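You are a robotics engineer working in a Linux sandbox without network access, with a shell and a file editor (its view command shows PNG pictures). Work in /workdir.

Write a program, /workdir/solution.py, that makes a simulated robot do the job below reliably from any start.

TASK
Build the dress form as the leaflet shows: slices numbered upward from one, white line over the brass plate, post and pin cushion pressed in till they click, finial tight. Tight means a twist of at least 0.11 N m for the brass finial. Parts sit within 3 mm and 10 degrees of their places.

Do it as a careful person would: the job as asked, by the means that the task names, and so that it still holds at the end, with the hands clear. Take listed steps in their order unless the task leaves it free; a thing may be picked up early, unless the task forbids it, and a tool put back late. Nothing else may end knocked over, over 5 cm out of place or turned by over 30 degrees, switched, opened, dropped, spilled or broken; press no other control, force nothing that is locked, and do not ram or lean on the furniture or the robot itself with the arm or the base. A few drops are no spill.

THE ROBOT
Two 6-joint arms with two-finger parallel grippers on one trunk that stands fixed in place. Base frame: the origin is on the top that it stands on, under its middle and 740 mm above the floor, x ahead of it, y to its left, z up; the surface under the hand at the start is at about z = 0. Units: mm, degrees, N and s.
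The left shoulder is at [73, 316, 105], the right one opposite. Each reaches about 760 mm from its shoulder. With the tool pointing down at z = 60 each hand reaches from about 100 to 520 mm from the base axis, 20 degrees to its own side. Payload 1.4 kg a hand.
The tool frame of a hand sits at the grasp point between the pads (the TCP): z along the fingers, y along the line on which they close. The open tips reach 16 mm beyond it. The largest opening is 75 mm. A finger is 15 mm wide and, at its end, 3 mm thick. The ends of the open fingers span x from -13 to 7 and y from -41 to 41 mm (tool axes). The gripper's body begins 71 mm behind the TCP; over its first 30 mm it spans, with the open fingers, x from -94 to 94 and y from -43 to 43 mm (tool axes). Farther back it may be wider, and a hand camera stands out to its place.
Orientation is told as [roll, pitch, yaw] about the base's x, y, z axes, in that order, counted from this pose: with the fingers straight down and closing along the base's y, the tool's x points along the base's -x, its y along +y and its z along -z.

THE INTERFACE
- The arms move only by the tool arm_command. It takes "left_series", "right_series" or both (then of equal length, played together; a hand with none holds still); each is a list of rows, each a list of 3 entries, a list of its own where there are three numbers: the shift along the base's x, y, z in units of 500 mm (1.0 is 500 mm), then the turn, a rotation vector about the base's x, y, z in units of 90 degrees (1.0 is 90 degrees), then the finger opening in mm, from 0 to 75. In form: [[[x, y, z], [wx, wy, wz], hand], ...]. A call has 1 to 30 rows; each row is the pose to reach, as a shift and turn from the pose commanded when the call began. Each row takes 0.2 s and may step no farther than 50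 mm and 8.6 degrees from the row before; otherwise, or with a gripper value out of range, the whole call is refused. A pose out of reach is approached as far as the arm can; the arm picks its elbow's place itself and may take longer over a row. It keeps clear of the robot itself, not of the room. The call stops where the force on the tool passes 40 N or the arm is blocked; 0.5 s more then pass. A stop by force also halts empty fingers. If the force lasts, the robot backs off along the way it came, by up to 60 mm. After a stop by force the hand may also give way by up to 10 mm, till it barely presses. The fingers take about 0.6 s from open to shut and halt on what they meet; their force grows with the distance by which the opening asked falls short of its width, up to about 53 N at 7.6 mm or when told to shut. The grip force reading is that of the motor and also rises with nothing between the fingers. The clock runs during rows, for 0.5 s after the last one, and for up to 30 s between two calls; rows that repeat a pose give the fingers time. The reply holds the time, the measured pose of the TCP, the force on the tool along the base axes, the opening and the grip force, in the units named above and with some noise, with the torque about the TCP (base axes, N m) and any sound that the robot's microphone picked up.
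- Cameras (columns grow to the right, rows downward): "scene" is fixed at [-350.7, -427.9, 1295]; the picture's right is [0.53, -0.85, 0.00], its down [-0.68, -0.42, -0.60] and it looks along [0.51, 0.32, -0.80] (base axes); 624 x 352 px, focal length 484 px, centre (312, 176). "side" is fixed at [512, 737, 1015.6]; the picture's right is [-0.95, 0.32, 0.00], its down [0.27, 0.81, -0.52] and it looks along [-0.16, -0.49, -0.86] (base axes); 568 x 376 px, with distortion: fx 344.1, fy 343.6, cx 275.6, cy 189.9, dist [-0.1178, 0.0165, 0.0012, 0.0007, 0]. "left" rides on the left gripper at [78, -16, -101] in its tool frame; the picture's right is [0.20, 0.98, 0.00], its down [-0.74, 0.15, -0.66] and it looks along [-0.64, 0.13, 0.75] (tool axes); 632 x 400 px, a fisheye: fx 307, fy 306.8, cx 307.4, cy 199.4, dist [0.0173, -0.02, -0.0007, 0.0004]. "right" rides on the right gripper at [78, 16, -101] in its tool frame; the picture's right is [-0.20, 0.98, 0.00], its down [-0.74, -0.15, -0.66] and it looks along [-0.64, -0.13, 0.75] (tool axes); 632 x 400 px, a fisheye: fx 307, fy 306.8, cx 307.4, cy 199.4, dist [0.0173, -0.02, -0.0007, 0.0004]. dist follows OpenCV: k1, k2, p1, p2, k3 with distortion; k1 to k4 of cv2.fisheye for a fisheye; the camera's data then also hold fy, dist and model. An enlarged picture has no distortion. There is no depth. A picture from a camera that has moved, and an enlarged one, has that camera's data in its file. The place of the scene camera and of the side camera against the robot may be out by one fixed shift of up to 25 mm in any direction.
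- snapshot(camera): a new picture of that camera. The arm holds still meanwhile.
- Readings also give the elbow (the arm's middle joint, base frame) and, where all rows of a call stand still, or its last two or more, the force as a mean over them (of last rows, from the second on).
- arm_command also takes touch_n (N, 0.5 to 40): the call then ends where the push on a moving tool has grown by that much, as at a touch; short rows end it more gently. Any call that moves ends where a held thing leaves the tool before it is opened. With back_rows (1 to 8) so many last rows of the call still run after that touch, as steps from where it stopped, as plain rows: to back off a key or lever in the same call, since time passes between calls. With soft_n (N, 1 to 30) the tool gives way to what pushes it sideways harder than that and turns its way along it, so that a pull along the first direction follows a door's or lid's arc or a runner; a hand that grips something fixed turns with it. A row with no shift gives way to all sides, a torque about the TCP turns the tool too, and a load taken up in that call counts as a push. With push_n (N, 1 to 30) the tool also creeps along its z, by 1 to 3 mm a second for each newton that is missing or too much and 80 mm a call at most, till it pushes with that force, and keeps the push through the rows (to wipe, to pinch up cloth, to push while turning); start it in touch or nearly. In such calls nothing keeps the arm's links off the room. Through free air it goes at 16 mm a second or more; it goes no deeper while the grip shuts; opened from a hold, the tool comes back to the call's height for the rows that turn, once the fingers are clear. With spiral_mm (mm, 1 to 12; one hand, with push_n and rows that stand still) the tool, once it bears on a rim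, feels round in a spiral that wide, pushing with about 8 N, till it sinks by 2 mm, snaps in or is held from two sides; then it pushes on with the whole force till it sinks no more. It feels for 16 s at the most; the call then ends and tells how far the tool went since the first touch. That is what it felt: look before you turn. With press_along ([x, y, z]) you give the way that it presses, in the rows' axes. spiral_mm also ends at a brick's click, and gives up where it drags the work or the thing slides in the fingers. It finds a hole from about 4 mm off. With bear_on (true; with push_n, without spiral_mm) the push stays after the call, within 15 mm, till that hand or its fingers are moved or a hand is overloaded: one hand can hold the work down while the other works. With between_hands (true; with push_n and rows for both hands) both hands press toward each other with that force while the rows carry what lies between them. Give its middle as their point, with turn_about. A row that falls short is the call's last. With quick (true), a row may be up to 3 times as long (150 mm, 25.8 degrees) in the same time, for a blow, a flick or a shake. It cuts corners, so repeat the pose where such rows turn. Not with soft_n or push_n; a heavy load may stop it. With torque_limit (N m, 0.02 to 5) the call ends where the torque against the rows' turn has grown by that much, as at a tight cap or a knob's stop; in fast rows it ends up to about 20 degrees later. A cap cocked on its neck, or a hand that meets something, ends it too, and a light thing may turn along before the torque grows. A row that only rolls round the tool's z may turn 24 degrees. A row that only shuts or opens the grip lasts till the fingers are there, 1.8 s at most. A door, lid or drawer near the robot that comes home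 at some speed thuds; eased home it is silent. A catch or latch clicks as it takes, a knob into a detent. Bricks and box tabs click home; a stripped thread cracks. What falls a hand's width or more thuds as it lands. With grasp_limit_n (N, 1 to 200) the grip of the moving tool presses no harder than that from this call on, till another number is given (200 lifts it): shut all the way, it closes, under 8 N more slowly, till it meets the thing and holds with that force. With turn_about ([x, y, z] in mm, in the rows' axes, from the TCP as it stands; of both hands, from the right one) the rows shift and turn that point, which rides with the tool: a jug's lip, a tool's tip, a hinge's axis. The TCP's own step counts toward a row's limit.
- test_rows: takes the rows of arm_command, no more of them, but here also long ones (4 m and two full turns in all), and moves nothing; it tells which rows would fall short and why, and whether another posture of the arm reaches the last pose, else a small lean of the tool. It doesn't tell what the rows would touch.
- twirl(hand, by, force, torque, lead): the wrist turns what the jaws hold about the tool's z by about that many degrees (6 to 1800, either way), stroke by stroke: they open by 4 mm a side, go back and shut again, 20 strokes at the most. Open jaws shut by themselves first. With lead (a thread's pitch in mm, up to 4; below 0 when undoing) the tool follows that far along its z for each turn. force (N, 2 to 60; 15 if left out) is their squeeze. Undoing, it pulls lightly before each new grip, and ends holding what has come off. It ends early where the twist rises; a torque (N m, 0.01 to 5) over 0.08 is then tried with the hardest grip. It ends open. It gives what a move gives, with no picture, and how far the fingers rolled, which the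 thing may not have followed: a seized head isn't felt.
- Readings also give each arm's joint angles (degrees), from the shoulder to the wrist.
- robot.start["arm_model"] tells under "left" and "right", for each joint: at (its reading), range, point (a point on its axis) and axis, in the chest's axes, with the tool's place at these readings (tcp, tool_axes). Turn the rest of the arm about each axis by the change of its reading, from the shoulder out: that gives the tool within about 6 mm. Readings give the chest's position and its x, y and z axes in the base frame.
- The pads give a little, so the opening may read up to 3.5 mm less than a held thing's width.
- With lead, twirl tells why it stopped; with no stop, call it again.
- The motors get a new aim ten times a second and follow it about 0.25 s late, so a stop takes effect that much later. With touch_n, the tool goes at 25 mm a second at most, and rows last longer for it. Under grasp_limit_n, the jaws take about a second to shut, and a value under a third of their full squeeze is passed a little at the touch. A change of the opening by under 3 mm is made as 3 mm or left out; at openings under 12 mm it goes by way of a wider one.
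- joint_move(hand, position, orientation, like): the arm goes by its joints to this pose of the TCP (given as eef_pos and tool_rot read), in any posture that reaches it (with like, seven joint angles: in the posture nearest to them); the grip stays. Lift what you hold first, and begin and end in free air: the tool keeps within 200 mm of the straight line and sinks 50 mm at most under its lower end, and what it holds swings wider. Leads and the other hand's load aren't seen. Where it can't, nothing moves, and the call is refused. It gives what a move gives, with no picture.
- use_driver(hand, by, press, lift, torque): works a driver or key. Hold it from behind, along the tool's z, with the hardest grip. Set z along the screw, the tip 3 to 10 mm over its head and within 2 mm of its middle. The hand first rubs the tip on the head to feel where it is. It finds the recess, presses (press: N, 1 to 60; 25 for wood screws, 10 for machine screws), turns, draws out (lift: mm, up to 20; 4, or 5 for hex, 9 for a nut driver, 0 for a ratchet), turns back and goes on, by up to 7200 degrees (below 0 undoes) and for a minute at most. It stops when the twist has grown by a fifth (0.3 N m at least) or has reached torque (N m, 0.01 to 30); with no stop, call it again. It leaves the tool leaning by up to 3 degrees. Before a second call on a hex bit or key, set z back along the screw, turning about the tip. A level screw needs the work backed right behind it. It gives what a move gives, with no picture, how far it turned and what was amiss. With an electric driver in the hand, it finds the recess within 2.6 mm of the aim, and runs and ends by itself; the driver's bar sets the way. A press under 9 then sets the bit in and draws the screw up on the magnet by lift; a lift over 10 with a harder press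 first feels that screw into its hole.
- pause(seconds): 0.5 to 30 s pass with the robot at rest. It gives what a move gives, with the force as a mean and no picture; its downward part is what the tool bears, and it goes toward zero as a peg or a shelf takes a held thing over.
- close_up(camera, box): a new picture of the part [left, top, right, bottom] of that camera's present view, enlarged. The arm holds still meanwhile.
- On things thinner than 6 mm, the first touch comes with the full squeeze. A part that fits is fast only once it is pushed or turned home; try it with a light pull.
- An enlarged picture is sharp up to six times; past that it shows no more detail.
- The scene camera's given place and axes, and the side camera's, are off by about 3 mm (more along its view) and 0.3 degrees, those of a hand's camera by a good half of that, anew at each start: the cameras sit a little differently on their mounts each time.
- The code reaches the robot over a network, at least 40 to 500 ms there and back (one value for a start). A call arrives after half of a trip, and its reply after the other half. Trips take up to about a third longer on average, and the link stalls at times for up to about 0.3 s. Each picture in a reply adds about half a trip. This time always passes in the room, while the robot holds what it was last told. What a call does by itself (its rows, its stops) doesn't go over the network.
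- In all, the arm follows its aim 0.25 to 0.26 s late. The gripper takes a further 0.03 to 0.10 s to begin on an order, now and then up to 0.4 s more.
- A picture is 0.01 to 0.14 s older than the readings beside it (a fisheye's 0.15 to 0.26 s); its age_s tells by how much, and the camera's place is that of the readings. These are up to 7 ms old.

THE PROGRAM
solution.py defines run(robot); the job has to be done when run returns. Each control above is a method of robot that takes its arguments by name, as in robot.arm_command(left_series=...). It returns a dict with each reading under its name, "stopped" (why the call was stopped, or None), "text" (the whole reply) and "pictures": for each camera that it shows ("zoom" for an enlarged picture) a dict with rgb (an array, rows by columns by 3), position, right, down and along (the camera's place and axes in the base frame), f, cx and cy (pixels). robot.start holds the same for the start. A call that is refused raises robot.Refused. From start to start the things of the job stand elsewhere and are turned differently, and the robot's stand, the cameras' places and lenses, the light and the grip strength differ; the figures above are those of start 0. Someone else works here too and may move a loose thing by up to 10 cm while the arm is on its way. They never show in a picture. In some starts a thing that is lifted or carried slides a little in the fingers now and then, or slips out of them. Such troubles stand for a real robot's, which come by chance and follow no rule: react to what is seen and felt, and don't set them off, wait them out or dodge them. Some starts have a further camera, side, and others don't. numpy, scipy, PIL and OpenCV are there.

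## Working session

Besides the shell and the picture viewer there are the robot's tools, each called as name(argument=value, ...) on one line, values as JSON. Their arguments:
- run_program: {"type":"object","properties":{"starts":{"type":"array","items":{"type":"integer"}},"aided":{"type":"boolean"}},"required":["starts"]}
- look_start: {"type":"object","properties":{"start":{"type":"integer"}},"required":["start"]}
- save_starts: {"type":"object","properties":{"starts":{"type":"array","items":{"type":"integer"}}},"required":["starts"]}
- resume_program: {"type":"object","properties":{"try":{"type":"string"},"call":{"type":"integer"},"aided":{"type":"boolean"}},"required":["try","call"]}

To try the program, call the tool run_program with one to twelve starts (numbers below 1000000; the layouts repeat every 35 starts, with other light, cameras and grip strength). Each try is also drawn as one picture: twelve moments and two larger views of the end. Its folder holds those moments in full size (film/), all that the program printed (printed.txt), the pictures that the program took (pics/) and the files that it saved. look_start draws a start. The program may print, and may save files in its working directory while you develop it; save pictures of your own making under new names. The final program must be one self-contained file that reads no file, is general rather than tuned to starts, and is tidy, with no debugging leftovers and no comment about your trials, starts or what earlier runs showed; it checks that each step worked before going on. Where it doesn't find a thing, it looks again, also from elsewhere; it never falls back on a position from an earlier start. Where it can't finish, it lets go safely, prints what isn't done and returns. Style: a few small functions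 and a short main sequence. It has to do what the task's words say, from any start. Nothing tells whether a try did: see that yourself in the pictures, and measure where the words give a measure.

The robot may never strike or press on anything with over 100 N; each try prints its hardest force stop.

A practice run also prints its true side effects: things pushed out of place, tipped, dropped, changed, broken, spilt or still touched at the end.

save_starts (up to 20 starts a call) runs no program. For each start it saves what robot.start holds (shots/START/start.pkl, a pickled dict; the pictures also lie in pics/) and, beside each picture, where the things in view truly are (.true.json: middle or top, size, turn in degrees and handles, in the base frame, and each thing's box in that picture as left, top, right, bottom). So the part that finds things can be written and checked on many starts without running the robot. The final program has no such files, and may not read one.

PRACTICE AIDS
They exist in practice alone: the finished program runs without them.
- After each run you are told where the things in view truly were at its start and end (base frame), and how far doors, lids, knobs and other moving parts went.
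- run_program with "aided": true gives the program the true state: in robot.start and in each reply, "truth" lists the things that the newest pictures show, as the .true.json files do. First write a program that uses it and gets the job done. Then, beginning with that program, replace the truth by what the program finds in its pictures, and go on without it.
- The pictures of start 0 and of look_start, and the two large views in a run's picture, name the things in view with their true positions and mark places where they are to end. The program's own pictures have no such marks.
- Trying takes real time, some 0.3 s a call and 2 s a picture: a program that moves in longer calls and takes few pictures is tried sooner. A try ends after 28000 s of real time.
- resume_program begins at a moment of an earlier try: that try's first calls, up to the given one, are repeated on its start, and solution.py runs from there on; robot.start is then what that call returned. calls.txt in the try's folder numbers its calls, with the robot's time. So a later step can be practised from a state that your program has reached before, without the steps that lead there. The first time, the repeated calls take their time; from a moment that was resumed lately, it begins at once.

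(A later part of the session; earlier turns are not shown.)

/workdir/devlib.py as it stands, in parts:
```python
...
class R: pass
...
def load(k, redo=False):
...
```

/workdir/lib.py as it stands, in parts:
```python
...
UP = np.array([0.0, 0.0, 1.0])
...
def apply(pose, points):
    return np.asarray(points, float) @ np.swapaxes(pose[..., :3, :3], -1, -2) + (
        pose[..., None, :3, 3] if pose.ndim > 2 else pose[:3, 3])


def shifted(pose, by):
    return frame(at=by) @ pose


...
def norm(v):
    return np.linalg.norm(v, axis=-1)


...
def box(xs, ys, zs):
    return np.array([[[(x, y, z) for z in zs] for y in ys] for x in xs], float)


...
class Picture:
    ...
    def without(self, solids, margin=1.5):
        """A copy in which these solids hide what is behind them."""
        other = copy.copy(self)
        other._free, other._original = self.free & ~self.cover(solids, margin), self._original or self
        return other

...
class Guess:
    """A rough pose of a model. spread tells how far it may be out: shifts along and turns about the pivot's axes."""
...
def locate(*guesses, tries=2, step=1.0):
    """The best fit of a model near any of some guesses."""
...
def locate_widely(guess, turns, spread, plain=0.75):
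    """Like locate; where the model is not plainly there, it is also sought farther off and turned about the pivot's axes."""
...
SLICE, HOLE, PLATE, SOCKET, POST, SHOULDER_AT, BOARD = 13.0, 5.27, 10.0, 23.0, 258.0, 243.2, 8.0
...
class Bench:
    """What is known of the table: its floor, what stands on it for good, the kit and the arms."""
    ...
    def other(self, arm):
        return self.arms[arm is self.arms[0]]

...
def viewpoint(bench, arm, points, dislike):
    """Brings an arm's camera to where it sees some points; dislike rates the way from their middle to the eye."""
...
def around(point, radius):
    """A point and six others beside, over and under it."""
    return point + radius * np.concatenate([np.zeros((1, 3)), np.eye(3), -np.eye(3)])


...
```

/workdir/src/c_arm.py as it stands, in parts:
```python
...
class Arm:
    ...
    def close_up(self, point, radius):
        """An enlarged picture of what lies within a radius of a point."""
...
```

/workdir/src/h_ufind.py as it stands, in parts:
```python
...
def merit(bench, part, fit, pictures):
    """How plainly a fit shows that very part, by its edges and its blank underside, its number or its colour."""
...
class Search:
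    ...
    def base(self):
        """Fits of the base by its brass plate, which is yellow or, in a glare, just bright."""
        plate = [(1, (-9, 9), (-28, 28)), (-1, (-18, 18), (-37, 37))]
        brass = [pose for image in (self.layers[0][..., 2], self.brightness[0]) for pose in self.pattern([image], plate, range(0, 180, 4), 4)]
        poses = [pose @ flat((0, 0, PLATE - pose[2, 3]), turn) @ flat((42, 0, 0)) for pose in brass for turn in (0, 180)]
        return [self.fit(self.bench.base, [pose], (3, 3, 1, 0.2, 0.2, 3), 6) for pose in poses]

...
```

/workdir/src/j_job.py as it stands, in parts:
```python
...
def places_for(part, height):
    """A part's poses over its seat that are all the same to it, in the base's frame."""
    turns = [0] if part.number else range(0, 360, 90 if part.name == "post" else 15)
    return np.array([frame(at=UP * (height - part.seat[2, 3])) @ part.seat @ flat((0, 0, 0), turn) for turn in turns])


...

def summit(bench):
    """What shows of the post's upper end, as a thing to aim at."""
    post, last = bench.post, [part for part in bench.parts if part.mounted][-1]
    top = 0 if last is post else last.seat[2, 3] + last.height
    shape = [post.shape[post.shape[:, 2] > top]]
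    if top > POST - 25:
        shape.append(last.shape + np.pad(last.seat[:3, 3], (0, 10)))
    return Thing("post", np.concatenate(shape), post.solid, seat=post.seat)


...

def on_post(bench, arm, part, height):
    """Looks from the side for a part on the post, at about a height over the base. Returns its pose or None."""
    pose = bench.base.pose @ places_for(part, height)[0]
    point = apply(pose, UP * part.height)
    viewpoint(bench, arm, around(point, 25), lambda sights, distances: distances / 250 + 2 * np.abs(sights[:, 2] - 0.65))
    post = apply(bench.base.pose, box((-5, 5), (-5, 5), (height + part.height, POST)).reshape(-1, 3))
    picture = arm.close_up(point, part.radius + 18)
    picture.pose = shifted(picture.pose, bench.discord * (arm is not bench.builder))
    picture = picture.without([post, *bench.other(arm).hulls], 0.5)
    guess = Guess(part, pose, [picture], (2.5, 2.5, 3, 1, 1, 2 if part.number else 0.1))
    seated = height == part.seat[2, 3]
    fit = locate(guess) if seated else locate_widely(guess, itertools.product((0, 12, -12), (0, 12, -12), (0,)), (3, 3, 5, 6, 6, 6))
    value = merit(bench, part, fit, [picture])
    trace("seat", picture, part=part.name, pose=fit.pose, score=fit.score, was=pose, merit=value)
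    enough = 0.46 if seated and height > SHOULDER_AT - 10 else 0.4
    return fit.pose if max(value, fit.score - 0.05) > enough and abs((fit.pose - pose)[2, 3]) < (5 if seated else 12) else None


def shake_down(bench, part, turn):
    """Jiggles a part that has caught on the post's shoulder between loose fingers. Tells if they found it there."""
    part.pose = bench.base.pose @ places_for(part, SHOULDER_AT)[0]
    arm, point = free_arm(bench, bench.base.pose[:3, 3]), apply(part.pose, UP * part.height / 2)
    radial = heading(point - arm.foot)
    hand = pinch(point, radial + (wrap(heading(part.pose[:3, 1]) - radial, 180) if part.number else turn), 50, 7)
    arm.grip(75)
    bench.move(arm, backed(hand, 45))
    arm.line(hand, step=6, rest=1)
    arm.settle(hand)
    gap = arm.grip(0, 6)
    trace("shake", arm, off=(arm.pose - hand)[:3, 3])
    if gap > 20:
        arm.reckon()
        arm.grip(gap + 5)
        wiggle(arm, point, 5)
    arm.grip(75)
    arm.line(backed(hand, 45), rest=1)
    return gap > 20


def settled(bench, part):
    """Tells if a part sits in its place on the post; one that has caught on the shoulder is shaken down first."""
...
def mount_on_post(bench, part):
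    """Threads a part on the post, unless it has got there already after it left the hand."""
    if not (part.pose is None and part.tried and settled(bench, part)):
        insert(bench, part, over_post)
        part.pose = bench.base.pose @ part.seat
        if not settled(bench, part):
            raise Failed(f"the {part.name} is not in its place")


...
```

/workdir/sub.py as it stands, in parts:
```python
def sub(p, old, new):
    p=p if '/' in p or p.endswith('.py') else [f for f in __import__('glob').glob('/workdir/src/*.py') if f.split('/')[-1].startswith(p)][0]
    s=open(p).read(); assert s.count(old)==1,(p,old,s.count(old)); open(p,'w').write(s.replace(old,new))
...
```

```bash
cd /workdir && export OMP_NUM_THREADS=1 OPENBLAS_NUM_THREADS=1 && cat > e1.py <<'E'
from sub import *
s=open('src/j_job.py').read()
old=s[s.index('def on_post('):s.index('def shake_down(')]
new='''def seen_at(bench, part, height, picture):
    """Seeks a part at about a height on the post. Returns its pose and how plainly it shows there."""
    guess = Guess(part, bench.base.pose @ places_for(part, height)[0], [picture], (2.5, 2.5, 3, 1, 1, 2 if part.number else 0.1))
    seated = height == part.seat[2, 3]
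    fit = locate(guess) if seated else locate_widely(guess, itertools.product((0, 12, -12), (0, 12, -12), (0,)), (3, 3, 5, 6, 6, 6))
    near = abs((fit.pose - guess.pose)[2, 3]) < (5 if seated else 12)
    return fit.pose, near * max(merit(bench, part, fit, [picture]), fit.score - 0.05)


def on_post(bench, arm, part, height):
    """Looks from the side for a part on the post, at about a height over the base. Returns its pose or None."""
    point = apply(bench.base.pose, UP * (height + part.height))
    viewpoint(bench, arm, around(point, 25), lambda sights, distances: distances / 250 + 2 * np.abs(sights[:, 2] - 0.65))
    post = apply(bench.base.pose, box((-5, 5), (-5, 5), (height + part.height, POST)).reshape(-1, 3))
    picture = arm.close_up(point, part.radius + 18)
    picture.pose = shifted(picture.pose, bench.discord * (arm is not bench.builder))
    picture = picture.without([post, *bench.other(arm).hulls], 0.5)
    pose, value = seen_at(bench, part, height, picture)
    seated, under = height == part.seat[2, 3], last_mounted(bench)
    if seated and part.number > 1 and seen_at(bench, under, under.seat[2, 3], picture)[1] > value + 0.12:
        return None
    return pose if value > (0.46 if seated and height > SHOULDER_AT - 10 else 0.4) else None


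'''
sub('j_job',old,new)
sub('j_job','''def summit(bench):''','''def last_mounted(bench):
    return [part for part in bench.parts if part.mounted][-1]


def summit(bench):''')
sub('j_job','''bench.post, [part for part in bench.parts if part.mounted][-1]''','''bench.post, last_mounted(bench)''')
sub('j_job','''    if not (part.pose is None and part.tried and settled(bench, part)):
''','''    lost_there = part.pose is None and any(norm((place - bench.base.middle)[:2]) < 80 for _, place, _ in part.hints)
    if not (part.tried and lost_there and settled(bench, part)):
''')
E
python3 e1.py && python3 build.py && python3 - <<'E'
from devlib import *
r=R(); r.start=pickle.load(open('shots/87/start.pkl','rb')); b=Bench(r)
print([(p.name,p.seat[:2,3].tolist()) for p in b.parts])
E
cat t_34.py; cat mockall.py | head -40; sed -n 80,100p src/c_arm.py
```

```text
2692 lines
[('pin cushion', [0.0, -56.0]), ('post', [0.0, 0.0]), ('collar', [0.0, 0.0]), ('stem', [0.0, 0.0]), ('slice 1', [0.0, 0.0]), ('slice 2', [0.0, 0.0]), ('slice 3', [0.0, 0.0]), ('slice 4', [0.0, 0.0]), ('slice 5', [0.0, 0.0]), ('slice 6', [0.0, 0.0]), ('slice 7', [0.0, 0.0]), ('slice 8', [0.0, 0.0]), ('slice 9', [0.0, 0.0]), ('slice 10', [0.0, 0.0]), ('slice 11', [0.0, 0.0]), ('slice 12', [0.0, 0.0]), ('neck', [0.0, 0.0]), ('neck ring', [0.0, 0.0]), ('finial', [0.0, 0.0])]
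from mockck import *
def go(after,step,yaw):
    r,g,notes,b,P=at(44,29,after)
    for n,x,y,yaw in (('slice 12',140,321,yaw),('neck',490,126,0),('neck ring',273,407,0),('finial',440,-70,0)): lay(g,b,P[n],x,y,yaw)
    for p in b.parts:
        if p.name!='slice 12' and not p.mounted and norm(p.middle-P['slice 12'].middle)<110: print('moved',p.name); lay(g,b,p,200,-200,0)
    t=time.time()
    try: g['persist'](b,g[step],*[P['slice 12']]*(step=='mount'),attempts=2)
    except Exception as e: print(repr(e))
    print(after,round(time.time()-t),[(tag,getattr(w,'name',w),m and m.get('part'),m and m.get('tilt')) for tag,w,m in notes],flush=True)
for yaw in (3,183):
    go('locate_all ()','clear_way',yaw); go('slice 11','mount',yaw)
import sys,os,time,pickle,traceback
from mock import *
import devlib
def world(k,g,bench):
    b,_=devlib.mapped(k); F=pickle.load(open(f'/workdir/data/found{k}.pkl','rb'))
    for a,c in zip(bench.arms,b.arms): a.errors,a.stand=c.errors,c.stand
    bench.centre,bench.wood,bench.sheet=b.centre,b.wood,b.sheet; bench.floor,bench.fixed=g['Ground'](b.floor.heights),g['Ground'](b.fixed.heights)
    for p in bench.parts+[bench.base]: p.pose=F[p.name]
    if bench.post.pose[1,2]>0: bench.post.pose=turned(bench.post.pose,UP*180,bench.post.middle)
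def setup(k):
    os.makedirs(f'/tmp/mock{k}',exist_ok=True); os.chdir(f'/tmp/mock{k}')
    r=Mock(pickle.load(open(f'/workdir/shots/{k}/start.pkl','rb')))
    g={'__name__':'lib'}; exec(compile(open('/workdir/lib.py').read(),'/workdir/lib.py','exec'),g); fake(g,r)
    out=open('trace.txt','w'); notes=[]
    def trace(tag,what,**m):
        if tag in('restage','fetch','FAILED'): notes.append((tag,what,m)); print(tag,getattr(what,'name',what),m,file=out,flush=True)
        if tag=='FAILED': print(traceback.format_exc(),file=out,flush=True)
    g['trace']=trace; g['merit']=lambda *a:1.0; g['print']=lambda *a:notes.append(('print',' '.join(map(str,a)),0))
    st=g['stroke']; g['stroke']=lambda *a:(st(*a),True)[1]; fg=g['finial_gap']; g['finial_gap']=lambda *a:(fg(*a),2)[1]
    def seek(bench,part):
        if part.pose is None: part.pose=shifted(last[part.name],2*(part.hints[0][1]-apply(last[part.name],UP*part.height/2))*[1,1,0]); part.pose=g['grounded'](part,part.pose,bench.floor); part.hints=[]
    last={}; lose=g['Thing'].lose; g['Thing'].lose=lambda s,*h:(last.__setitem__(s.name,s.pose),lose(s,*h)); g['seek']=seek
    g['examine_post']=lambda b:None; g['survey']=lambda bench:world(k,g,bench)
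    return r,g,notes
if __name__=='__main__':
    for k in map(int,sys.argv[1:]):
        t=time.time(); r,g,notes=setup(k)
        try: g['run'](r)
        except Exception: traceback.print_exc(limit=-3)
        print(k,'calls',r.calls,f't{time.time()-t:.0f}','restaged:',[m['part'].replace('slice ','s') for tag,_,m in notes if tag=='restage'],
              'costly:',[(m['part'],round(m['cost'][0],1)) for tag,_,m in notes if tag=='fetch' and m['cost'][0]>7],sorted({w[:70] for tag,w,_ in notes if tag=='print'}),flush=True)
        """
        within = np.logical_and.accumulate(np.isfinite(joints).all(1))
        series = [self.aim + self.lead]
        for q in joints[within]:
            self.aim, self.lead = q, np.clip(self.lead + 4 * (q - self.aim), -JOINT_LAG, JOINT_LAG)
            series.append(self.aim + self.lead)
        stopped = self.command(links(series + series[-1:] * rest, self.foot)[-1], **options)
        self.feel_load()
        return stopped or (None if within.all() else "out of reach")

    def feel_load(self):
        if self.load and (self.value("finger_gap") < 3 or "left the tool" in str(self.reply["stopped"])):
            part, self.load = self.load, None
            part.lose(self.pose[:3, 3])
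            raise Failed(f"the {part.name} slipped out of the fingers")

    def command(self, readings, **options):
        """Moves the tool from the first of these poses through the others."""
        readings = [readings[0]] + [pose for a, b in zip(readings, readings[1:]) for pose in between(a, b, 48, 8.3)]
        while len(readings) > 1:
            origin, size = readings[0], 1
```

```bash
cd /workdir && export OMP_NUM_THREADS=1 OPENBLAS_NUM_THREADS=1 && (timeout 200 python3 mockall.py 0 > /tmp/m0.txt 2>&1 &) ; timeout 150 python3 t_34.py; sleep 20; cat /tmp/m0.txt; python3 final.py && cp solution.py best_051.py && python3 -m pyflakes solution.py 2>/dev/null; python3 -c "import solution"; diff best_050.py solution.py
```

```text
moved slice 2
locate_all () 9 [('restage', 'right', 'slice 12 hooks', np.float64(53.99999999999999))]
slice 11 14 [('restage', 'right', 'slice 12 hooks', np.float64(53.99999999999999)), ('restage', 'right', 'slice 12', [np.float64(40.0), np.float64(39.99999999999997)]), ('fetch', 'left', 'slice 12', np.float64(39.99999999999999))]
moved slice 2
locate_all () 9 [('restage', 'right', 'slice 12 hooks', np.float64(53.99999999999999))]
slice 11 10 [('restage', 'right', 'slice 12 hooks', np.float64(53.99999999999999)), ('fetch', 'left', 'slice 12', np.float64(45.00000000000001))]
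2737 lines
unused in onto_pin {'bench'}
unused in into_socket {'bench'}
unused in onto_tip {'bench'}
1544,1545c1544,1547
<         brass = self.pattern([self.layers[0][..., 2]],
<                              [(1, (-9, 9), (-28, 28)), (-1, (-18, 18), (-37, 37))], range(0, 180, 4), 4)
---
>         """Fits of the base by its brass plate, which is yellow or, in a glare, just bright."""
>         plate = [(1, (-9, 9), (-28, 28)), (-1, (-18, 18), (-37, 37))]
>         brass = [pose for image in (self.layers[0][..., 2], self.brightness[0])
>                  for pose in self.pattern([image], plate, range(0, 180, 4), 4)]
2403a2406,2409
> def last_mounted(bench):
>     return [part for part in bench.parts if part.mounted][-1]
> 
> 
2406c2412
<     post, last = bench.post, [part for part in bench.parts if part.mounted][-1]
---
>     post, last = bench.post, last_mounted(bench)
2520a2527,2537
> def seen_at(bench, part, height, picture):
>     """Seeks a part at about a height on the post. Returns its pose and how plainly it shows there."""
>     guess = Guess(part, bench.base.pose @ places_for(part, height)[0],
>                   [picture], (2.5, 2.5, 3, 1, 1, 2 if part.number else 0.1))
>     seated = height == part.seat[2, 3]
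>     fit = (locate(guess) if seated
>            else locate_widely(guess, itertools.product((0, 12, -12), (0, 12, -12), (0,)), (3, 3, 5, 6, 6, 6)))
>     near = abs((fit.pose - guess.pose)[2, 3]) < (5 if seated else 12)
>     return fit.pose, near * max(merit(bench, part, fit, [picture]), fit.score - 0.05)
> 
> 
2523,2524c2540
<     pose = bench.base.pose @ places_for(part, height)[0]
<     point = apply(pose, UP * part.height)
---
>     point = apply(bench.base.pose, UP * (height + part.height))
2531,2538c2547,2551
<     guess = Guess(part, pose, [picture], (2.5, 2.5, 3, 1, 1, 2 if part.number else 0.1))
<     seated = height == part.seat[2, 3]
<     fit = (locate(guess) if seated
<            else locate_widely(guess, itertools.product((0, 12, -12), (0, 12, -12), (0,)), (3, 3, 5, 6, 6, 6)))
<     value = merit(bench, part, fit, [picture])
<     enough = 0.46 if seated and height > SHOULDER_AT - 10 else 0.4
<     return (fit.pose if max(value, fit.score - 0.05) > enough
<             and abs((fit.pose - pose)[2, 3]) < (5 if seated else 12) else None)
---
>     pose, value = seen_at(bench, part, height, picture)
>     seated, under = height == part.seat[2, 3], last_mounted(bench)
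>     if seated and part.number > 1 and seen_at(bench, under, under.seat[2, 3], picture)[1] > value + 0.12:
>         return None
>     return pose if value > (0.46 if seated and height > SHOULDER_AT - 10 else 0.4) else None
2578c2591,2592
<     if not (part.pose is None and part.tried and settled(bench, part)):
---
>     lost_there = part.pose is None and any(norm((place - bench.base.middle)[:2]) < 80 for _, place, _ in part.hints)
>     if not (part.tried and lost_there and settled(bench, part)):
```

```bash
cd /workdir && sleep 15; cat /tmp/m0.txt; pgrep -f mockall; grep -n "trace\|open(\|pickle" solution.py | head
```

```text
12072
12075
```

```bash
cd /workdir && while pgrep -f mockall.py >/dev/null && [ $((i+=1)) -lt 40 ]; do sleep 2; done; cat /tmp/m0.txt; tail -3 /tmp/mock0/trace.txt
```

```text
0 calls 687 t145 restaged: ['s12', 'stem', 's1', 's5', 's6', 's7', 's8', 's10', 's11', 'neck'] costly: [('slice 11', np.float64(7.4))] ['The dress form is built.']
fetch left {'part': 'neck', 'cost': (np.float64(0.4981727092629399), np.float64(0.1345363456265759)), 'tilt': np.float64(40.00000000000001)}
fetch left {'part': 'neck ring', 'cost': (np.float64(0.4866571707495871), np.float64(0.12301514058452681)), 'tilt': np.float64(39.99999999999999)}
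fetch left {'part': 'finial', 'cost': (np.float64(1.735656036708936), np.float64(0.1481670656827241)), 'tilt': np.float64(50.00000000000001)}
```

run_program(starts=[136,122,109,112,114,116,119,126,128,131])

```text
start 136: the program ran to its end; ended at 2416 s after 1299 calls; force stops 0; side effects: none; picture: runs/053_start136/film.png
truly, at the start (base frame, mm): brass collar middle [435.0, 460.0, 13.0], turned -70.0 degrees; turned stem middle [227.0, -75.0, 15.0], turned 0.0 degrees; blue body slice middle [220.0, 110.0, 15.0], turned -120.0 degrees; pink body slice middle [326.0, 170.0, 15.0], turned -168.0 degrees; yellow body slice middle [454.0, 296.0, 7.0], turned -150.0 degrees; green body slice middle [367.0, 596.0, 15.0], turned 0.0 degrees; blue body slice middle [262.0, 689.0, 15.0], turned 0.0 degrees; pink body slice middle [186.0, 286.0, 7.0], turned -165.0 degrees; yellow body slice middle [451.0, 174.0, 15.0], turned 123.0 degrees; green body slice middle [367.0, 695.0, 15.0], turned 180.0 degrees; blue body slice middle [367.0, 80.0, 15.0], turned 0.0 degrees; pink body slice middle [121.0, 449.0, 7.0], turned -78.0 degrees; yellow body slice middle [262.0, -10.0, 15.0], turned -180.0 degrees; green body slice middle [281.0, 507.0, 15.0], turned -10.0 degrees; linen neck middle [444.0, 45.0, 17.0], turned -87.0 degrees; neck ring middle [459.0, 552.0, 12.0], turned -141.0 degrees
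truly, at the end (base frame, mm): brass collar middle [337.0, 351.0, 36.0], turned -83.0 degrees; turned stem middle [337.0, 351.0, 56.0], turned 104.0 degrees; blue body slice middle [337.0, 349.0, 77.0], turned 179.0 degrees; pink body slice middle [337.0, 349.0, 90.0], turned -179.0 degrees; yellow body slice middle [337.0, 349.0, 103.0], turned -179.0 degrees; green body slice middle [337.0, 350.0, 116.0], turned -180.0 degrees; blue body slice middle [337.0, 351.0, 129.0], turned 179.0 degrees; pink body slice middle [337.0, 353.0, 142.0], turned -179.0 degrees; yellow body slice middle [337.0, 353.0, 155.0], turned -179.0 degrees; green body slice middle [337.0, 356.0, 168.0], turned -179.0 degrees; blue body slice middle [337.0, 355.0, 180.0], turned -180.0 degrees; pink body slice middle [337.0, 355.0, 193.0], turned -179.0 degrees; yellow body slice middle [337.0, 351.0, 206.0], turned -179.0 degrees; green body slice middle [337.0, 350.0, 219.0], turned -179.0 degrees; linen neck middle [337.0, 351.0, 235.0], turned -114.0 degrees; neck ring middle [337.0, 351.0, 248.0], turned 166.0 degrees
Trying again: no room for the left arm
Trying again: the collar slipped out of the fingers
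The dress form is built.

start 122: the program ran to its end; ended at 2020 s after 1200 calls; force stops 0; side effects: none; picture: runs/053_start122/film.png
truly, at the start (base frame, mm): brass collar middle [473.0, 484.0, 5.0], turned 128.0 degrees; turned stem middle [377.0, 12.0, 15.0], turned -28.0 degrees; blue body slice middle [244.0, 204.0, 15.0], turned -5.0 degrees; pink body slice middle [110.0, 670.0, 7.0], turned 113.0 degrees; yellow body slice middle [151.0, 405.0, 7.0], turned -159.0 degrees; green body slice middle [367.0, 696.0, 15.0], turned 0.0 degrees; blue body slice middle [139.0, 821.0, 7.0], turned -140.0 degrees; pink body slice middle [188.0, 6.0, 7.0], turned -19.0 degrees; yellow body slice middle [342.0, 270.0, 15.0], turned 82.0 degrees; green body slice middle [367.0, 795.0, 15.0], turned 180.0 degrees; blue body slice middle [367.0, 180.0, 15.0], turned 0.0 degrees; pink body slice middle [262.0, 698.0, 15.0], turned 180.0 degrees; yellow body slice middle [262.0, 90.0, 15.0], turned -180.0 degrees; green body slice middle [313.0, 606.0, 15.0], turned 159.0 degrees; linen neck middle [466.0, 264.0, 17.0], turned -15.0 degrees; neck ring middle [121.0, 583.0, 4.0], turned 60.0 degrees
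truly, at the end (base frame, mm): brass collar middle [340.0, 417.0, 36.0], turned 80.0 degrees; turned stem middle [340.0, 417.0, 56.0], turned 91.0 degrees; blue body slice middle [341.0, 415.0, 77.0], turned -136.0 degrees; pink body slice middle [341.0, 416.0, 90.0], turned -137.0 degrees; yellow body slice middle [341.0, 416.0, 103.0], turned -137.0 degrees; green body slice middle [341.0, 416.0, 116.0], turned -137.0 degrees; blue body slice middle [340.0, 417.0, 129.0], turned -138.0 degrees; pink body slice middle [339.0, 418.0, 142.0], turned -137.0 degrees; yellow body slice middle [339.0, 418.0, 155.0], turned -137.0 degrees; green body slice middle [337.0, 421.0, 168.0], turned -137.0 degrees; blue body slice middle [337.0, 420.0, 180.0], turned -138.0 degrees; pink body slice middle [338.0, 419.0, 193.0], turned -138.0 degrees; yellow body slice middle [340.0, 417.0, 206.0], turned -138.0 degrees; green body slice middle [341.0, 416.0, 219.0], turned -137.0 degrees; linen neck middle [341.0, 417.0, 235.0], turned 36.0 degrees; neck ring middle [340.0, 417.0, 248.0], turned 43.0 degrees
The dress form is built.

start 109: the program ran to its end; ended at 2131 s after 1328 calls; force stops 0; side effects: none; picture: runs/053_start109/film.png
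truly, at the start (base frame, mm): brass collar middle [657.0, 420.0, 5.0], turned 52.0 degrees; turned stem middle [257.0, -6.0, 23.0], turned -145.0 degrees; blue body slice middle [616.0, -196.0, 7.0], turned 73.0 degrees; pink body slice middle [306.0, 297.0, 15.0], turned 8.0 degrees; yellow body slice middle [456.0, 96.0, 7.0], turned 84.0 degrees; green body slice middle [367.0, 396.0, 15.0], turned 0.0 degrees; blue body slice middle [262.0, 490.0, 15.0], turned 0.0 degrees; pink body slice middle [426.0, -282.0, 11.0], turned 50.0 degrees; yellow body slice middle [199.0, 94.0, 7.0], turned 164.0 degrees; green body slice middle [367.0, 495.0, 15.0], turned 180.0 degrees; blue body slice middle [367.0, -120.0, 15.0], turned 0.0 degrees; pink body slice middle [165.0, 544.0, 7.0], turned 94.0 degrees; yellow body slice middle [262.0, -210.0, 15.0], turned -180.0 degrees; green body slice middle [176.0, 217.0, 7.0], turned -101.0 degrees; linen neck middle [458.0, 209.0, 9.0], turned -90.0 degrees; neck ring middle [470.0, 544.0, 11.0], turned 104.0 degrees
truly, at the end (base frame, mm): turned stem middle [332.0, 137.0, 56.0], turned -90.0 degrees; blue body slice middle [333.0, 140.0, 77.0], turned -49.0 degrees; pink body slice middle [333.0, 139.0, 90.0], turned -50.0 degrees; yellow body slice middle [333.0, 139.0, 103.0], turned -49.0 degrees; green body slice middle [332.0, 138.0, 116.0], turned -49.0 degrees; blue body slice middle [331.0, 138.0, 129.0], turned -50.0 degrees; pink body slice middle [331.0, 137.0, 142.0], turned -49.0 degrees; yellow body slice middle [330.0, 137.0, 155.0], turned -49.0 degrees; green body slice middle [328.0, 135.0, 168.0], turned -50.0 degrees; blue body slice middle [328.0, 135.0, 180.0], turned -50.0 degrees; pink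 body slice middle [329.0, 136.0, 193.0], turned -49.0 degrees; yellow body slice middle [332.0, 138.0, 206.0], turned -49.0 degrees; green body slice middle [332.0, 139.0, 219.0], turned -49.0 degrees; linen neck middle [331.0, 138.0, 235.0], turned -102.0 degrees; neck ring middle [331.0, 138.0, 248.0], turned 9.0 degrees; square post middle [331.0, 138.0, 137.0], turned -49.0 degrees
Trying again: the slice 1 slipped out of the fingers
Trying again: the slice 4 is not where it was
The dress form is built.

start 112: the program ran to its end; ended at 2625 s after 1258 calls; force stops 0; side effects: none; picture: runs/053_start112/film.png
truly, at the start (base frame, mm): brass collar middle [538.0, 668.0, 5.0], turned 155.0 degrees; turned stem middle [650.0, 98.0, 15.0], turned -31.0 degrees; blue body slice middle [193.0, 227.0, 12.0], turned 162.0 degrees; pink body slice middle [462.0, 492.0, 7.0], turned -179.0 degrees; yellow body slice middle [432.0, 269.0, 15.0], turned 102.0 degrees; green body slice middle [367.0, 696.0, 15.0], turned 0.0 degrees; blue body slice middle [244.0, 918.0, 7.0], turned 60.0 degrees; pink body slice middle [359.0, 266.0, 15.0], turned -84.0 degrees; yellow body slice middle [145.0, 415.0, 7.0], turned -136.0 degrees; green body slice middle [367.0, 795.0, 15.0], turned 180.0 degrees; blue body slice middle [367.0, 180.0, 15.0], turned 0.0 degrees; pink body slice middle [127.0, 586.0, 7.0], turned 49.0 degrees; yellow body slice middle [262.0, 90.0, 15.0], turned 180.0 degrees; green body slice middle [285.0, 612.0, 15.0], turned -67.0 degrees; linen neck middle [489.0, 374.0, 9.0], turned -136.0 degrees; neck ring middle [451.0, 864.0, 4.0], turned 94.0 degrees
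truly, at the end (base frame, mm): brass collar middle [340.0, 419.0, 36.0], turned 171.0 degrees; turned stem middle [340.0, 419.0, 56.0], turned 19.0 degrees; blue body slice middle [341.0, 418.0, 77.0], turned -148.0 degrees; pink body slice middle [341.0, 418.0, 90.0], turned -147.0 degrees; yellow body slice middle [341.0, 418.0, 103.0], turned -147.0 degrees; green body slice middle [340.0, 419.0, 116.0], turned -146.0 degrees; blue body slice middle [339.0, 420.0, 129.0], turned -146.0 degrees; pink body slice middle [339.0, 421.0, 142.0], turned -146.0 degrees; yellow body slice middle [339.0, 421.0, 155.0], turned -146.0 degrees; green body slice middle [337.0, 424.0, 168.0], turned -146.0 degrees; blue body slice middle [337.0, 423.0, 180.0], turned -147.0 degrees; pink body slice middle [338.0, 422.0, 193.0], turned -146.0 degrees; yellow body slice middle [340.0, 419.0, 206.0], turned -147.0 degrees; green body slice middle [340.0, 419.0, 219.0], turned -147.0 degrees; linen neck middle [339.0, 419.0, 235.0], turned -150.0 degrees; neck ring middle [340.0, 419.0, 248.0], turned 57.0 degrees
The dress form is built.

start 114: the program ran to its end; ended at 2386 s after 1426 calls; force stops 0; side effects: none; picture: runs/053_start114/film.png
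truly, at the start (base frame, mm): brass collar middle [496.0, 231.0, 13.0], turned 174.0 degrees; turned stem middle [463.0, -145.0, 15.0], turned 36.0 degrees; blue body slice middle [262.0, -413.0, 15.0], turned 0.0 degrees; pink body slice middle [157.0, 41.0, 7.0], turned -167.0 degrees; yellow body slice middle [462.0, -421.0, 15.0], turned 60.0 degrees; green body slice middle [367.0, 96.0, 15.0], turned 0.0 degrees; blue body slice middle [191.0, -106.0, 7.0], turned 138.0 degrees; pink body slice middle [367.0, -548.0, 15.0], turned 131.0 degrees; yellow body slice middle [318.0, -336.0, 15.0], turned -148.0 degrees; green body slice middle [367.0, 195.0, 15.0], turned 180.0 degrees; blue body slice middle [367.0, -420.0, 15.0], turned 0.0 degrees; pink body slice middle [640.0, 151.0, 7.0], turned -153.0 degrees; yellow body slice middle [262.0, -510.0, 15.0], turned -180.0 degrees; green body slice middle [367.0, 20.0, 15.0], turned -21.0 degrees; linen neck middle [564.0, -515.0, 9.0], turned -59.0 degrees; neck ring middle [241.0, 231.0, 12.0], turned -147.0 degrees
truly, at the end (base frame, mm): brass collar middle [329.0, -159.0, 36.0], turned 87.0 degrees; turned stem middle [329.0, -159.0, 56.0], turned -11.0 degrees; blue body slice middle [330.0, -160.0, 77.0], turned -150.0 degrees; pink body slice middle [330.0, -160.0, 90.0], turned -151.0 degrees; yellow body slice middle [330.0, -160.0, 103.0], turned -145.0 degrees; green body slice middle [329.0, -159.0, 116.0], turned -145.0 degrees; blue body slice middle [329.0, -158.0, 129.0], turned -147.0 degrees; pink body slice middle [328.0, -157.0, 142.0], turned -148.0 degrees; yellow body slice middle [328.0, -157.0, 155.0], turned -148.0 degrees; green body slice middle [326.0, -154.0, 168.0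], turned -148.0 degrees; blue body slice middle [326.0, -154.0, 180.0], turned -147.0 degrees; pink body slice middle [327.0, -155.0, 193.0], turned -147.0 degrees; yellow body slice middle [329.0, -158.0, 206.0], turned -148.0 degrees; green body slice middle [330.0, -159.0, 219.0], turned -148.0 degrees; linen neck middle [329.0, -158.0, 235.0], turned 19.0 degrees; neck ring middle [329.0, -159.0, 248.0], turned 139.0 degrees
Trying again: the pin cushion is not where it was
Trying again: the collar slipped out of the fingers
Trying again: the slice 10 slipped out of the fingers
Trying again: the neck ring is not where it was
The dress form is built.

start 116: the program ran to its end; ended at 2171 s after 1224 calls; force stops 0; side effects: none; picture: runs/053_start116/film.png
truly, at the start (base frame, mm): brass collar middle [466.0, 712.0, 13.0], turned 5.0 degrees; turned stem middle [440.0, 211.0, 23.0], turned -169.0 degrees; blue body slice middle [501.0, -80.0, 12.0], turned 124.0 degrees; pink body slice middle [137.0, 510.0, 7.0], turned -160.0 degrees; yellow body slice middle [261.0, 174.0, 15.0], turned 107.0 degrees; green body slice middle [367.0, 596.0, 15.0], turned 0.0 degrees; blue body slice middle [170.0, 799.0, 7.0], turned -95.0 degrees; pink body slice middle [245.0, 64.0, 15.0], turned -24.0 degrees; yellow body slice middle [160.0, 248.0, 7.0], turned -84.0 degrees; green body slice middle [367.0, 695.0, 15.0], turned 180.0 degrees; blue body slice middle [367.0, 80.0, 15.0], turned 0.0 degrees; pink body slice middle [209.0, 384.0, 7.0], turned -80.0 degrees; yellow body slice middle [262.0, -10.0, 15.0], turned -180.0 degrees; green body slice middle [99.0, 628.0, 7.0], turned -52.0 degrees; linen neck middle [309.0,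 -75.0, 9.0], turned -100.0 degrees; neck ring middle [435.0, 297.0, 4.0], turned 139.0 degrees
truly, at the end (base frame, mm): brass collar middle [342.0, 315.0, 36.0], turned -65.0 degrees; turned stem middle [343.0, 314.0, 56.0], turned -111.0 degrees; blue body slice middle [343.0, 312.0, 77.0], turned -167.0 degrees; pink body slice middle [343.0, 312.0, 90.0], turned -164.0 degrees; yellow body slice middle [343.0, 312.0, 103.0], turned -164.0 degrees; green body slice middle [343.0, 313.0, 116.0], turned -161.0 degrees; blue body slice middle [342.0, 314.0, 129.0], turned -164.0 degrees; pink body slice middle [343.0, 315.0, 142.0], turned -164.0 degrees; yellow body slice middle [342.0, 316.0, 155.0], turned -165.0 degrees; green body slice middle [341.0, 319.0, 168.0], turned -165.0 degrees; blue body slice middle [341.0, 318.0, 180.0], turned -164.0 degrees; pink body slice middle [342.0, 317.0, 193.0], turned -164.0 degrees; yellow body slice middle [343.0, 314.0, 206.0], turned -164.0 degrees; green body slice middle [343.0, 313.0, 219.0], turned -164.0 degrees; linen neck middle [343.0, 314.0, 235.0], turned -1.0 degrees; neck ring middle [343.0, 314.0, 248.0], turned 83.0 degrees
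Trying again: the fingers missed the stem
Trying again: the stem is not where it was
Trying again: the slice 3 slipped out of the fingers
The dress form is built.

start 119: the program ran to its end; ended at 2809 s after 1406 calls; force stops 0; side effects: none; picture: runs/053_start119/film.png
truly, at the start (base frame, mm): brass collar middle [438.0, 566.0, 13.0], turned -26.0 degrees; turned stem middle [565.0, -117.0, 15.0], turned 133.0 degrees; blue body slice middle [114.0, 9.0, 7.0], turned 86.0 degrees; pink body slice middle [455.0, 200.0, 7.0], turned -39.0 degrees; yellow body slice middle [416.0, 71.0, 15.0], turned -26.0 degrees; green body slice middle [367.0, 496.0, 15.0], turned 0.0 degrees; blue body slice middle [262.0, 590.0, 15.0], turned 0.0 degrees; pink body slice middle [112.0, -103.0, 7.0], turned 161.0 degrees; yellow body slice middle [209.0, 120.0, 14.0], turned -134.0 degrees; green body slice middle [367.0, 595.0, 15.0], turned 180.0 degrees; blue body slice middle [367.0, -20.0, 15.0], turned 0.0 degrees; pink body slice middle [262.0, 499.0, 15.0], turned 180.0 degrees; yellow body slice middle [262.0, -110.0, 15.0], turned 180.0 degrees; green body slice middle [307.0, 410.0, 15.0], turned -152.0 degrees; linen neck middle [339.0, -205.0, 9.0], turned -89.0 degrees; neck ring middle [119.0, 475.0, 4.0], turned 40.0 degrees
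truly, at the end (base frame, mm): brass collar middle [363.0, 267.0, 36.0], turned -27.0 degrees; turned stem middle [361.0, 268.0, 56.0], turned 162.0 degrees; blue body slice middle [363.0, 270.0, 77.0], turned -32.0 degrees; pink body slice middle [363.0, 270.0, 90.0], turned -32.0 degrees; yellow body slice middle [363.0, 270.0, 103.0], turned -32.0 degrees; green body slice middle [362.0, 269.0, 116.0], turned -32.0 degrees; blue body slice middle [361.0, 267.0, 129.0], turned -33.0 degrees; pink body slice middle [361.0, 267.0, 142.0], turned -33.0 degrees; yellow body slice middle [360.0, 266.0, 155.0], turned -33.0 degrees; green body slice middle [359.0, 264.0, 168.0], turned -32.0 degrees; blue body slice middle [359.0, 264.0, 180.0], turned -32.0 degrees; pink body slice middle [360.0, 265.0, 193.0], turned -32.0 degrees; yellow body slice middle [362.0, 268.0, 206.0], turned -32.0 degrees; green body slice middle [362.0, 268.0, 219.0], turned -32.0 degrees; linen neck middle [361.0, 268.0, 235.0], turned -94.0 degrees; neck ring middle [361.0, 268.0, 248.0], turned 107.0 degrees
Trying again: the slice 12 slipped out of the fingers
Trying again: the neck slipped out of the fingers
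Trying again: the neck slipped out of the fingers
The dress form is built.

start 126: the program ran to its end; ended at 2782 s after 1279 calls; force stops 0; side effects: none; picture: runs/053_start126/film.png
truly, at the start (base frame, mm): brass collar middle [256.0, 546.0, 10.0], turned 4.0 degrees; turned stem middle [220.0, 74.0, 15.0], turned 118.0 degrees; blue body slice middle [593.0, -186.0, 7.0], turned -30.0 degrees; pink body slice middle [213.0, 283.0, 15.0], turned -16.0 degrees; yellow body slice middle [455.0, -14.0, 15.0], turned -6.0 degrees; green body slice middle [367.0, 396.0, 15.0], turned 0.0 degrees; blue body slice middle [262.0, 489.0, 15.0], turned 0.0 degrees; pink body slice middle [219.0, -103.0, 15.0], turned 56.0 degrees; yellow body slice middle [127.0, 106.0, 7.0], turned 69.0 degrees; green body slice middle [367.0, 495.0, 15.0], turned -180.0 degrees; blue body slice middle [367.0, -120.0, 15.0], turned 0.0 degrees; pink body slice middle [190.0, 404.0, 11.0], turned -103.0 degrees; yellow body slice middle [262.0, -210.0, 15.0], turned -180.0 degrees; green body slice middle [461.0, 149.0, 7.0], turned -120.0 degrees; linen neck middle [352.0, -40.0, 17.0], turned 0.0 degrees; neck ring middle [415.0, 273.0, 12.0], turned 133.0 degrees
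truly, at the end (base frame, mm): brass collar middle [328.0, 137.0, 36.0], turned -86.0 degrees; turned stem middle [327.0, 137.0, 56.0], turned 156.0 degrees; blue body slice middle [329.0, 138.0, 77.0], turned -43.0 degrees; pink body slice middle [329.0, 138.0, 90.0], turned -43.0 degrees; yellow body slice middle [328.0, 138.0, 103.0], turned -44.0 degrees; green body slice middle [328.0, 137.0, 116.0], turned -43.0 degrees; blue body slice middle [327.0, 136.0, 129.0], turned -43.0 degrees; pink body slice middle [326.0, 136.0, 142.0], turned -44.0 degrees; yellow body slice middle [326.0, 135.0, 155.0], turned -43.0 degrees; green body slice middle [324.0, 133.0, 168.0], turned -43.0 degrees; blue body slice middle [324.0, 134.0, 180.0], turned -43.0 degrees; pink body slice middle [325.0, 134.0, 193.0], turned -44.0 degrees; yellow body slice middle [327.0, 137.0, 206.0], turned -43.0 degrees; green body slice middle [328.0, 137.0, 219.0], turned -43.0 degrees; linen neck middle [327.0, 137.0, 235.0], turned -32.0 degrees; neck ring middle [327.0, 137.0, 248.0], turned 100.0 degrees
Trying again: the slice 1 slipped out of the fingers
Trying again: the slice 6 slipped out of the fingers
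The dress form is built.

start 128: the program ran to its end; ended at 2570 s after 1356 calls; force stops 0; side effects: none; picture: runs/053_start128/film.png
truly, at the start (base frame, mm): brass collar middle [377.0, 429.0, 5.0], turned 101.0 degrees; turned stem middle [669.0, -371.0, 15.0], turned 97.0 degrees; blue body slice middle [190.0, 4.0, 7.0], turned -178.0 degrees; pink body slice middle [216.0, 414.0, 7.0], turned 99.0 degrees; yellow body slice middle [180.0, -114.0, 7.0], turned -20.0 degrees; green body slice middle [367.0, 196.0, 15.0], turned 0.0 degrees; blue body slice middle [262.0, 290.0, 15.0], turned 0.0 degrees; pink body slice middle [399.0, -449.0, 15.0], turned -161.0 degrees; yellow body slice middle [376.0, -229.0, 15.0], turned 150.0 degrees; green body slice middle [367.0, 295.0, 15.0], turned 180.0 degrees; blue body slice middle [367.0, -320.0, 15.0], turned 0.0 degrees; pink body slice middle [347.0, 72.0, 15.0], turned -160.0 degrees; yellow body slice middle [262.0, -410.0, 15.0], turned -180.0 degrees; green body slice middle [440.0, -98.0, 7.0], turned -92.0 degrees; linen neck middle [535.0, -352.0, 9.0], turned -29.0 degrees; neck ring middle [248.0, 116.0, 12.0], turned -155.0 degrees
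truly, at the end (base frame, mm): brass collar middle [324.0, -56.0, 36.0], turned 47.0 degrees; turned stem middle [325.0, -56.0, 56.0], turned 132.0 degrees; blue body slice middle [326.0, -57.0, 77.0], turned -131.0 degrees; pink body slice middle [326.0, -57.0, 90.0], turned -131.0 degrees; yellow body slice middle [326.0, -57.0, 103.0], turned -131.0 degrees; green body slice middle [326.0, -56.0, 116.0], turned -130.0 degrees; blue body slice middle [325.0, -55.0, 129.0], turned -128.0 degrees; pink body slice middle [324.0, -55.0, 142.0], turned -130.0 degrees; yellow body slice middle [323.0, -54.0, 155.0], turned -130.0 degrees; green body slice middle [321.0, -53.0, 168.0], turned -130.0 degrees; blue body slice middle [322.0, -53.0, 180.0], turned -130.0 degrees; pink body slice middle [322.0, -53.0, 193.0], turned -132.0 degrees; yellow body slice middle [325.0, -56.0, 206.0], turned -129.0 degrees; green body slice middle [326.0, -56.0, 219.0], turned -131.0 degrees; linen neck middle [326.0, -56.0, 235.0], turned 37.0 degrees; neck ring middle [325.0, -56.0, 248.0], turned 168.0 degrees
Trying again: the fingers missed the post
Trying again: the post is not where it was
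Trying again: the slice 7 is not where it was
The dress form is built.

start 131: the program ran to its end; ended at 2282 s after 1295 calls; force stops 0; side effects: none; picture: runs/053_start131/film.png
truly, at the start (base frame, mm): brass collar middle [573.0, 419.0, 5.0], turned -75.0 degrees; turned stem middle [575.0, -130.0, 15.0], turned 79.0 degrees; blue body slice middle [262.0, -113.0, 15.0], turned 0.0 degrees; pink body slice middle [200.0, 323.0, 12.0], turned 91.0 degrees; yellow body slice middle [405.0, -7.0, 15.0], turned -71.0 degrees; green body slice middle [367.0, 396.0, 15.0], turned 0.0 degrees; blue body slice middle [262.0, 490.0, 15.0], turned 0.0 degrees; pink body slice middle [201.0, -7.0, 12.0], turned 101.0 degrees; yellow body slice middle [452.0, 109.0, 7.0], turned 157.0 degrees; green body slice middle [367.0, 495.0, 15.0], turned 180.0 degrees; blue body slice middle [367.0, -120.0, 15.0], turned 0.0 degrees; pink body slice middle [197.0, 192.0, 7.0], turned 23.0 degrees; yellow body slice middle [262.0, -210.0, 15.0], turned 180.0 degrees; green body slice middle [375.0, 277.0, 15.0], turned -86.0 degrees; linen neck middle [344.0, -292.0, 9.0], turned 14.0 degrees; neck ring middle [453.0, 464.0, 12.0], turned -162.0 degrees
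truly, at the end (base frame, mm): brass collar middle [342.0, 144.0, 36.0], turned -132.0 degrees; turned stem middle [342.0, 144.0, 56.0], turned 129.0 degrees; blue body slice middle [343.0, 146.0, 77.0], turned -53.0 degrees; pink body slice middle [343.0, 146.0, 90.0], turned -54.0 degrees; yellow body slice middle [344.0, 146.0, 103.0], turned -53.0 degrees; green body slice middle [343.0, 145.0, 116.0], turned -52.0 degrees; blue body slice middle [342.0, 144.0, 129.0], turned -53.0 degrees; pink body slice middle [341.0, 144.0, 142.0], turned -51.0 degrees; yellow body slice middle [341.0, 143.0, 155.0], turned -54.0 degrees; green body slice middle [338.0, 141.0, 168.0], turned -52.0 degrees; blue body slice middle [339.0, 142.0, 180.0], turned -53.0 degrees; pink body slice middle [339.0, 142.0, 193.0], turned -53.0 degrees; yellow body slice middle [342.0, 144.0, 206.0], turned -53.0 degrees; green body slice middle [343.0, 145.0, 219.0], turned -53.0 degrees; linen neck middle [342.0, 144.0, 235.0], turned 63.0 degrees; neck ring middle [343.0, 144.0, 248.0], turned 173.0 degrees
Trying again: the slice 4 and the post are not seen as they should be
Trying again: the slice 12 is not where it was
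The dress form is built.
```

```bash
cd /workdir; ls runs/053_start136/film; tail -22 runs/053_start136/calls.txt | cut -c1-260; for k in 136 122 109 112 114 116 119 126 128 131; do echo $k click $(grep -ci click runs/053_start$k/calls.txt) thud $(grep -ci thud runs/053_start$k/calls.txt) crack $(grep -ci crack runs/053_start$k/calls.txt) torque $(grep -ci torque runs/053_start$k/calls.txt); done; cmp solution.py runs/053_start136/solution.py && echo same
```

```text
00_0s.png
01_58s.png
02_113s.png
03_191s.png
04_344s.png
05_527s.png
06_865s.png
07_1065s.png
08_1309s.png
09_1623s.png
10_1997s.png
11_2416s.png
1278 2373.3 s arm_command
1279 2374.9 s arm_command
1280 2383.9 s arm_command
1281 2385.2 s arm_command
1282 2385.5 s close_up
1283 2390.1 s arm_command
1284 2391.2 s arm_command
1285 2392.4 s arm_command
1286 2393.5 s arm_command
1287 2395.1 s arm_command
1288 2397.5 s arm_command
1289 2398.8 s arm_command
1290 2399.0 s close_up
1291 2401.1 s arm_command
1292 2402.2 s arm_command
1293 2403.4 s arm_command
1294 2405.4 s arm_command
1295 2406.7 s arm_command
1296 2408.0 s arm_command
1297 2408.3 s close_up
1298 2410.0 s arm_command
1299 2415.4 s arm_command
136 click 0 thud 0 crack 0 torque 0
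122 click 0 thud 0 crack 0 torque 0
109 click 0 thud 0 crack 0 torque 0
112 click 0 thud 0 crack 0 torque 0
114 click 0 thud 0 crack 0 torque 0
116 click 0 thud 0 crack 0 torque 0
119 click 0 thud 0 crack 0 torque 0
126 click 0 thud 0 crack 0 torque 0
128 click 0 thud 0 crack 0 torque 0
131 click 0 thud 0 crack 0 torque 0
same
```

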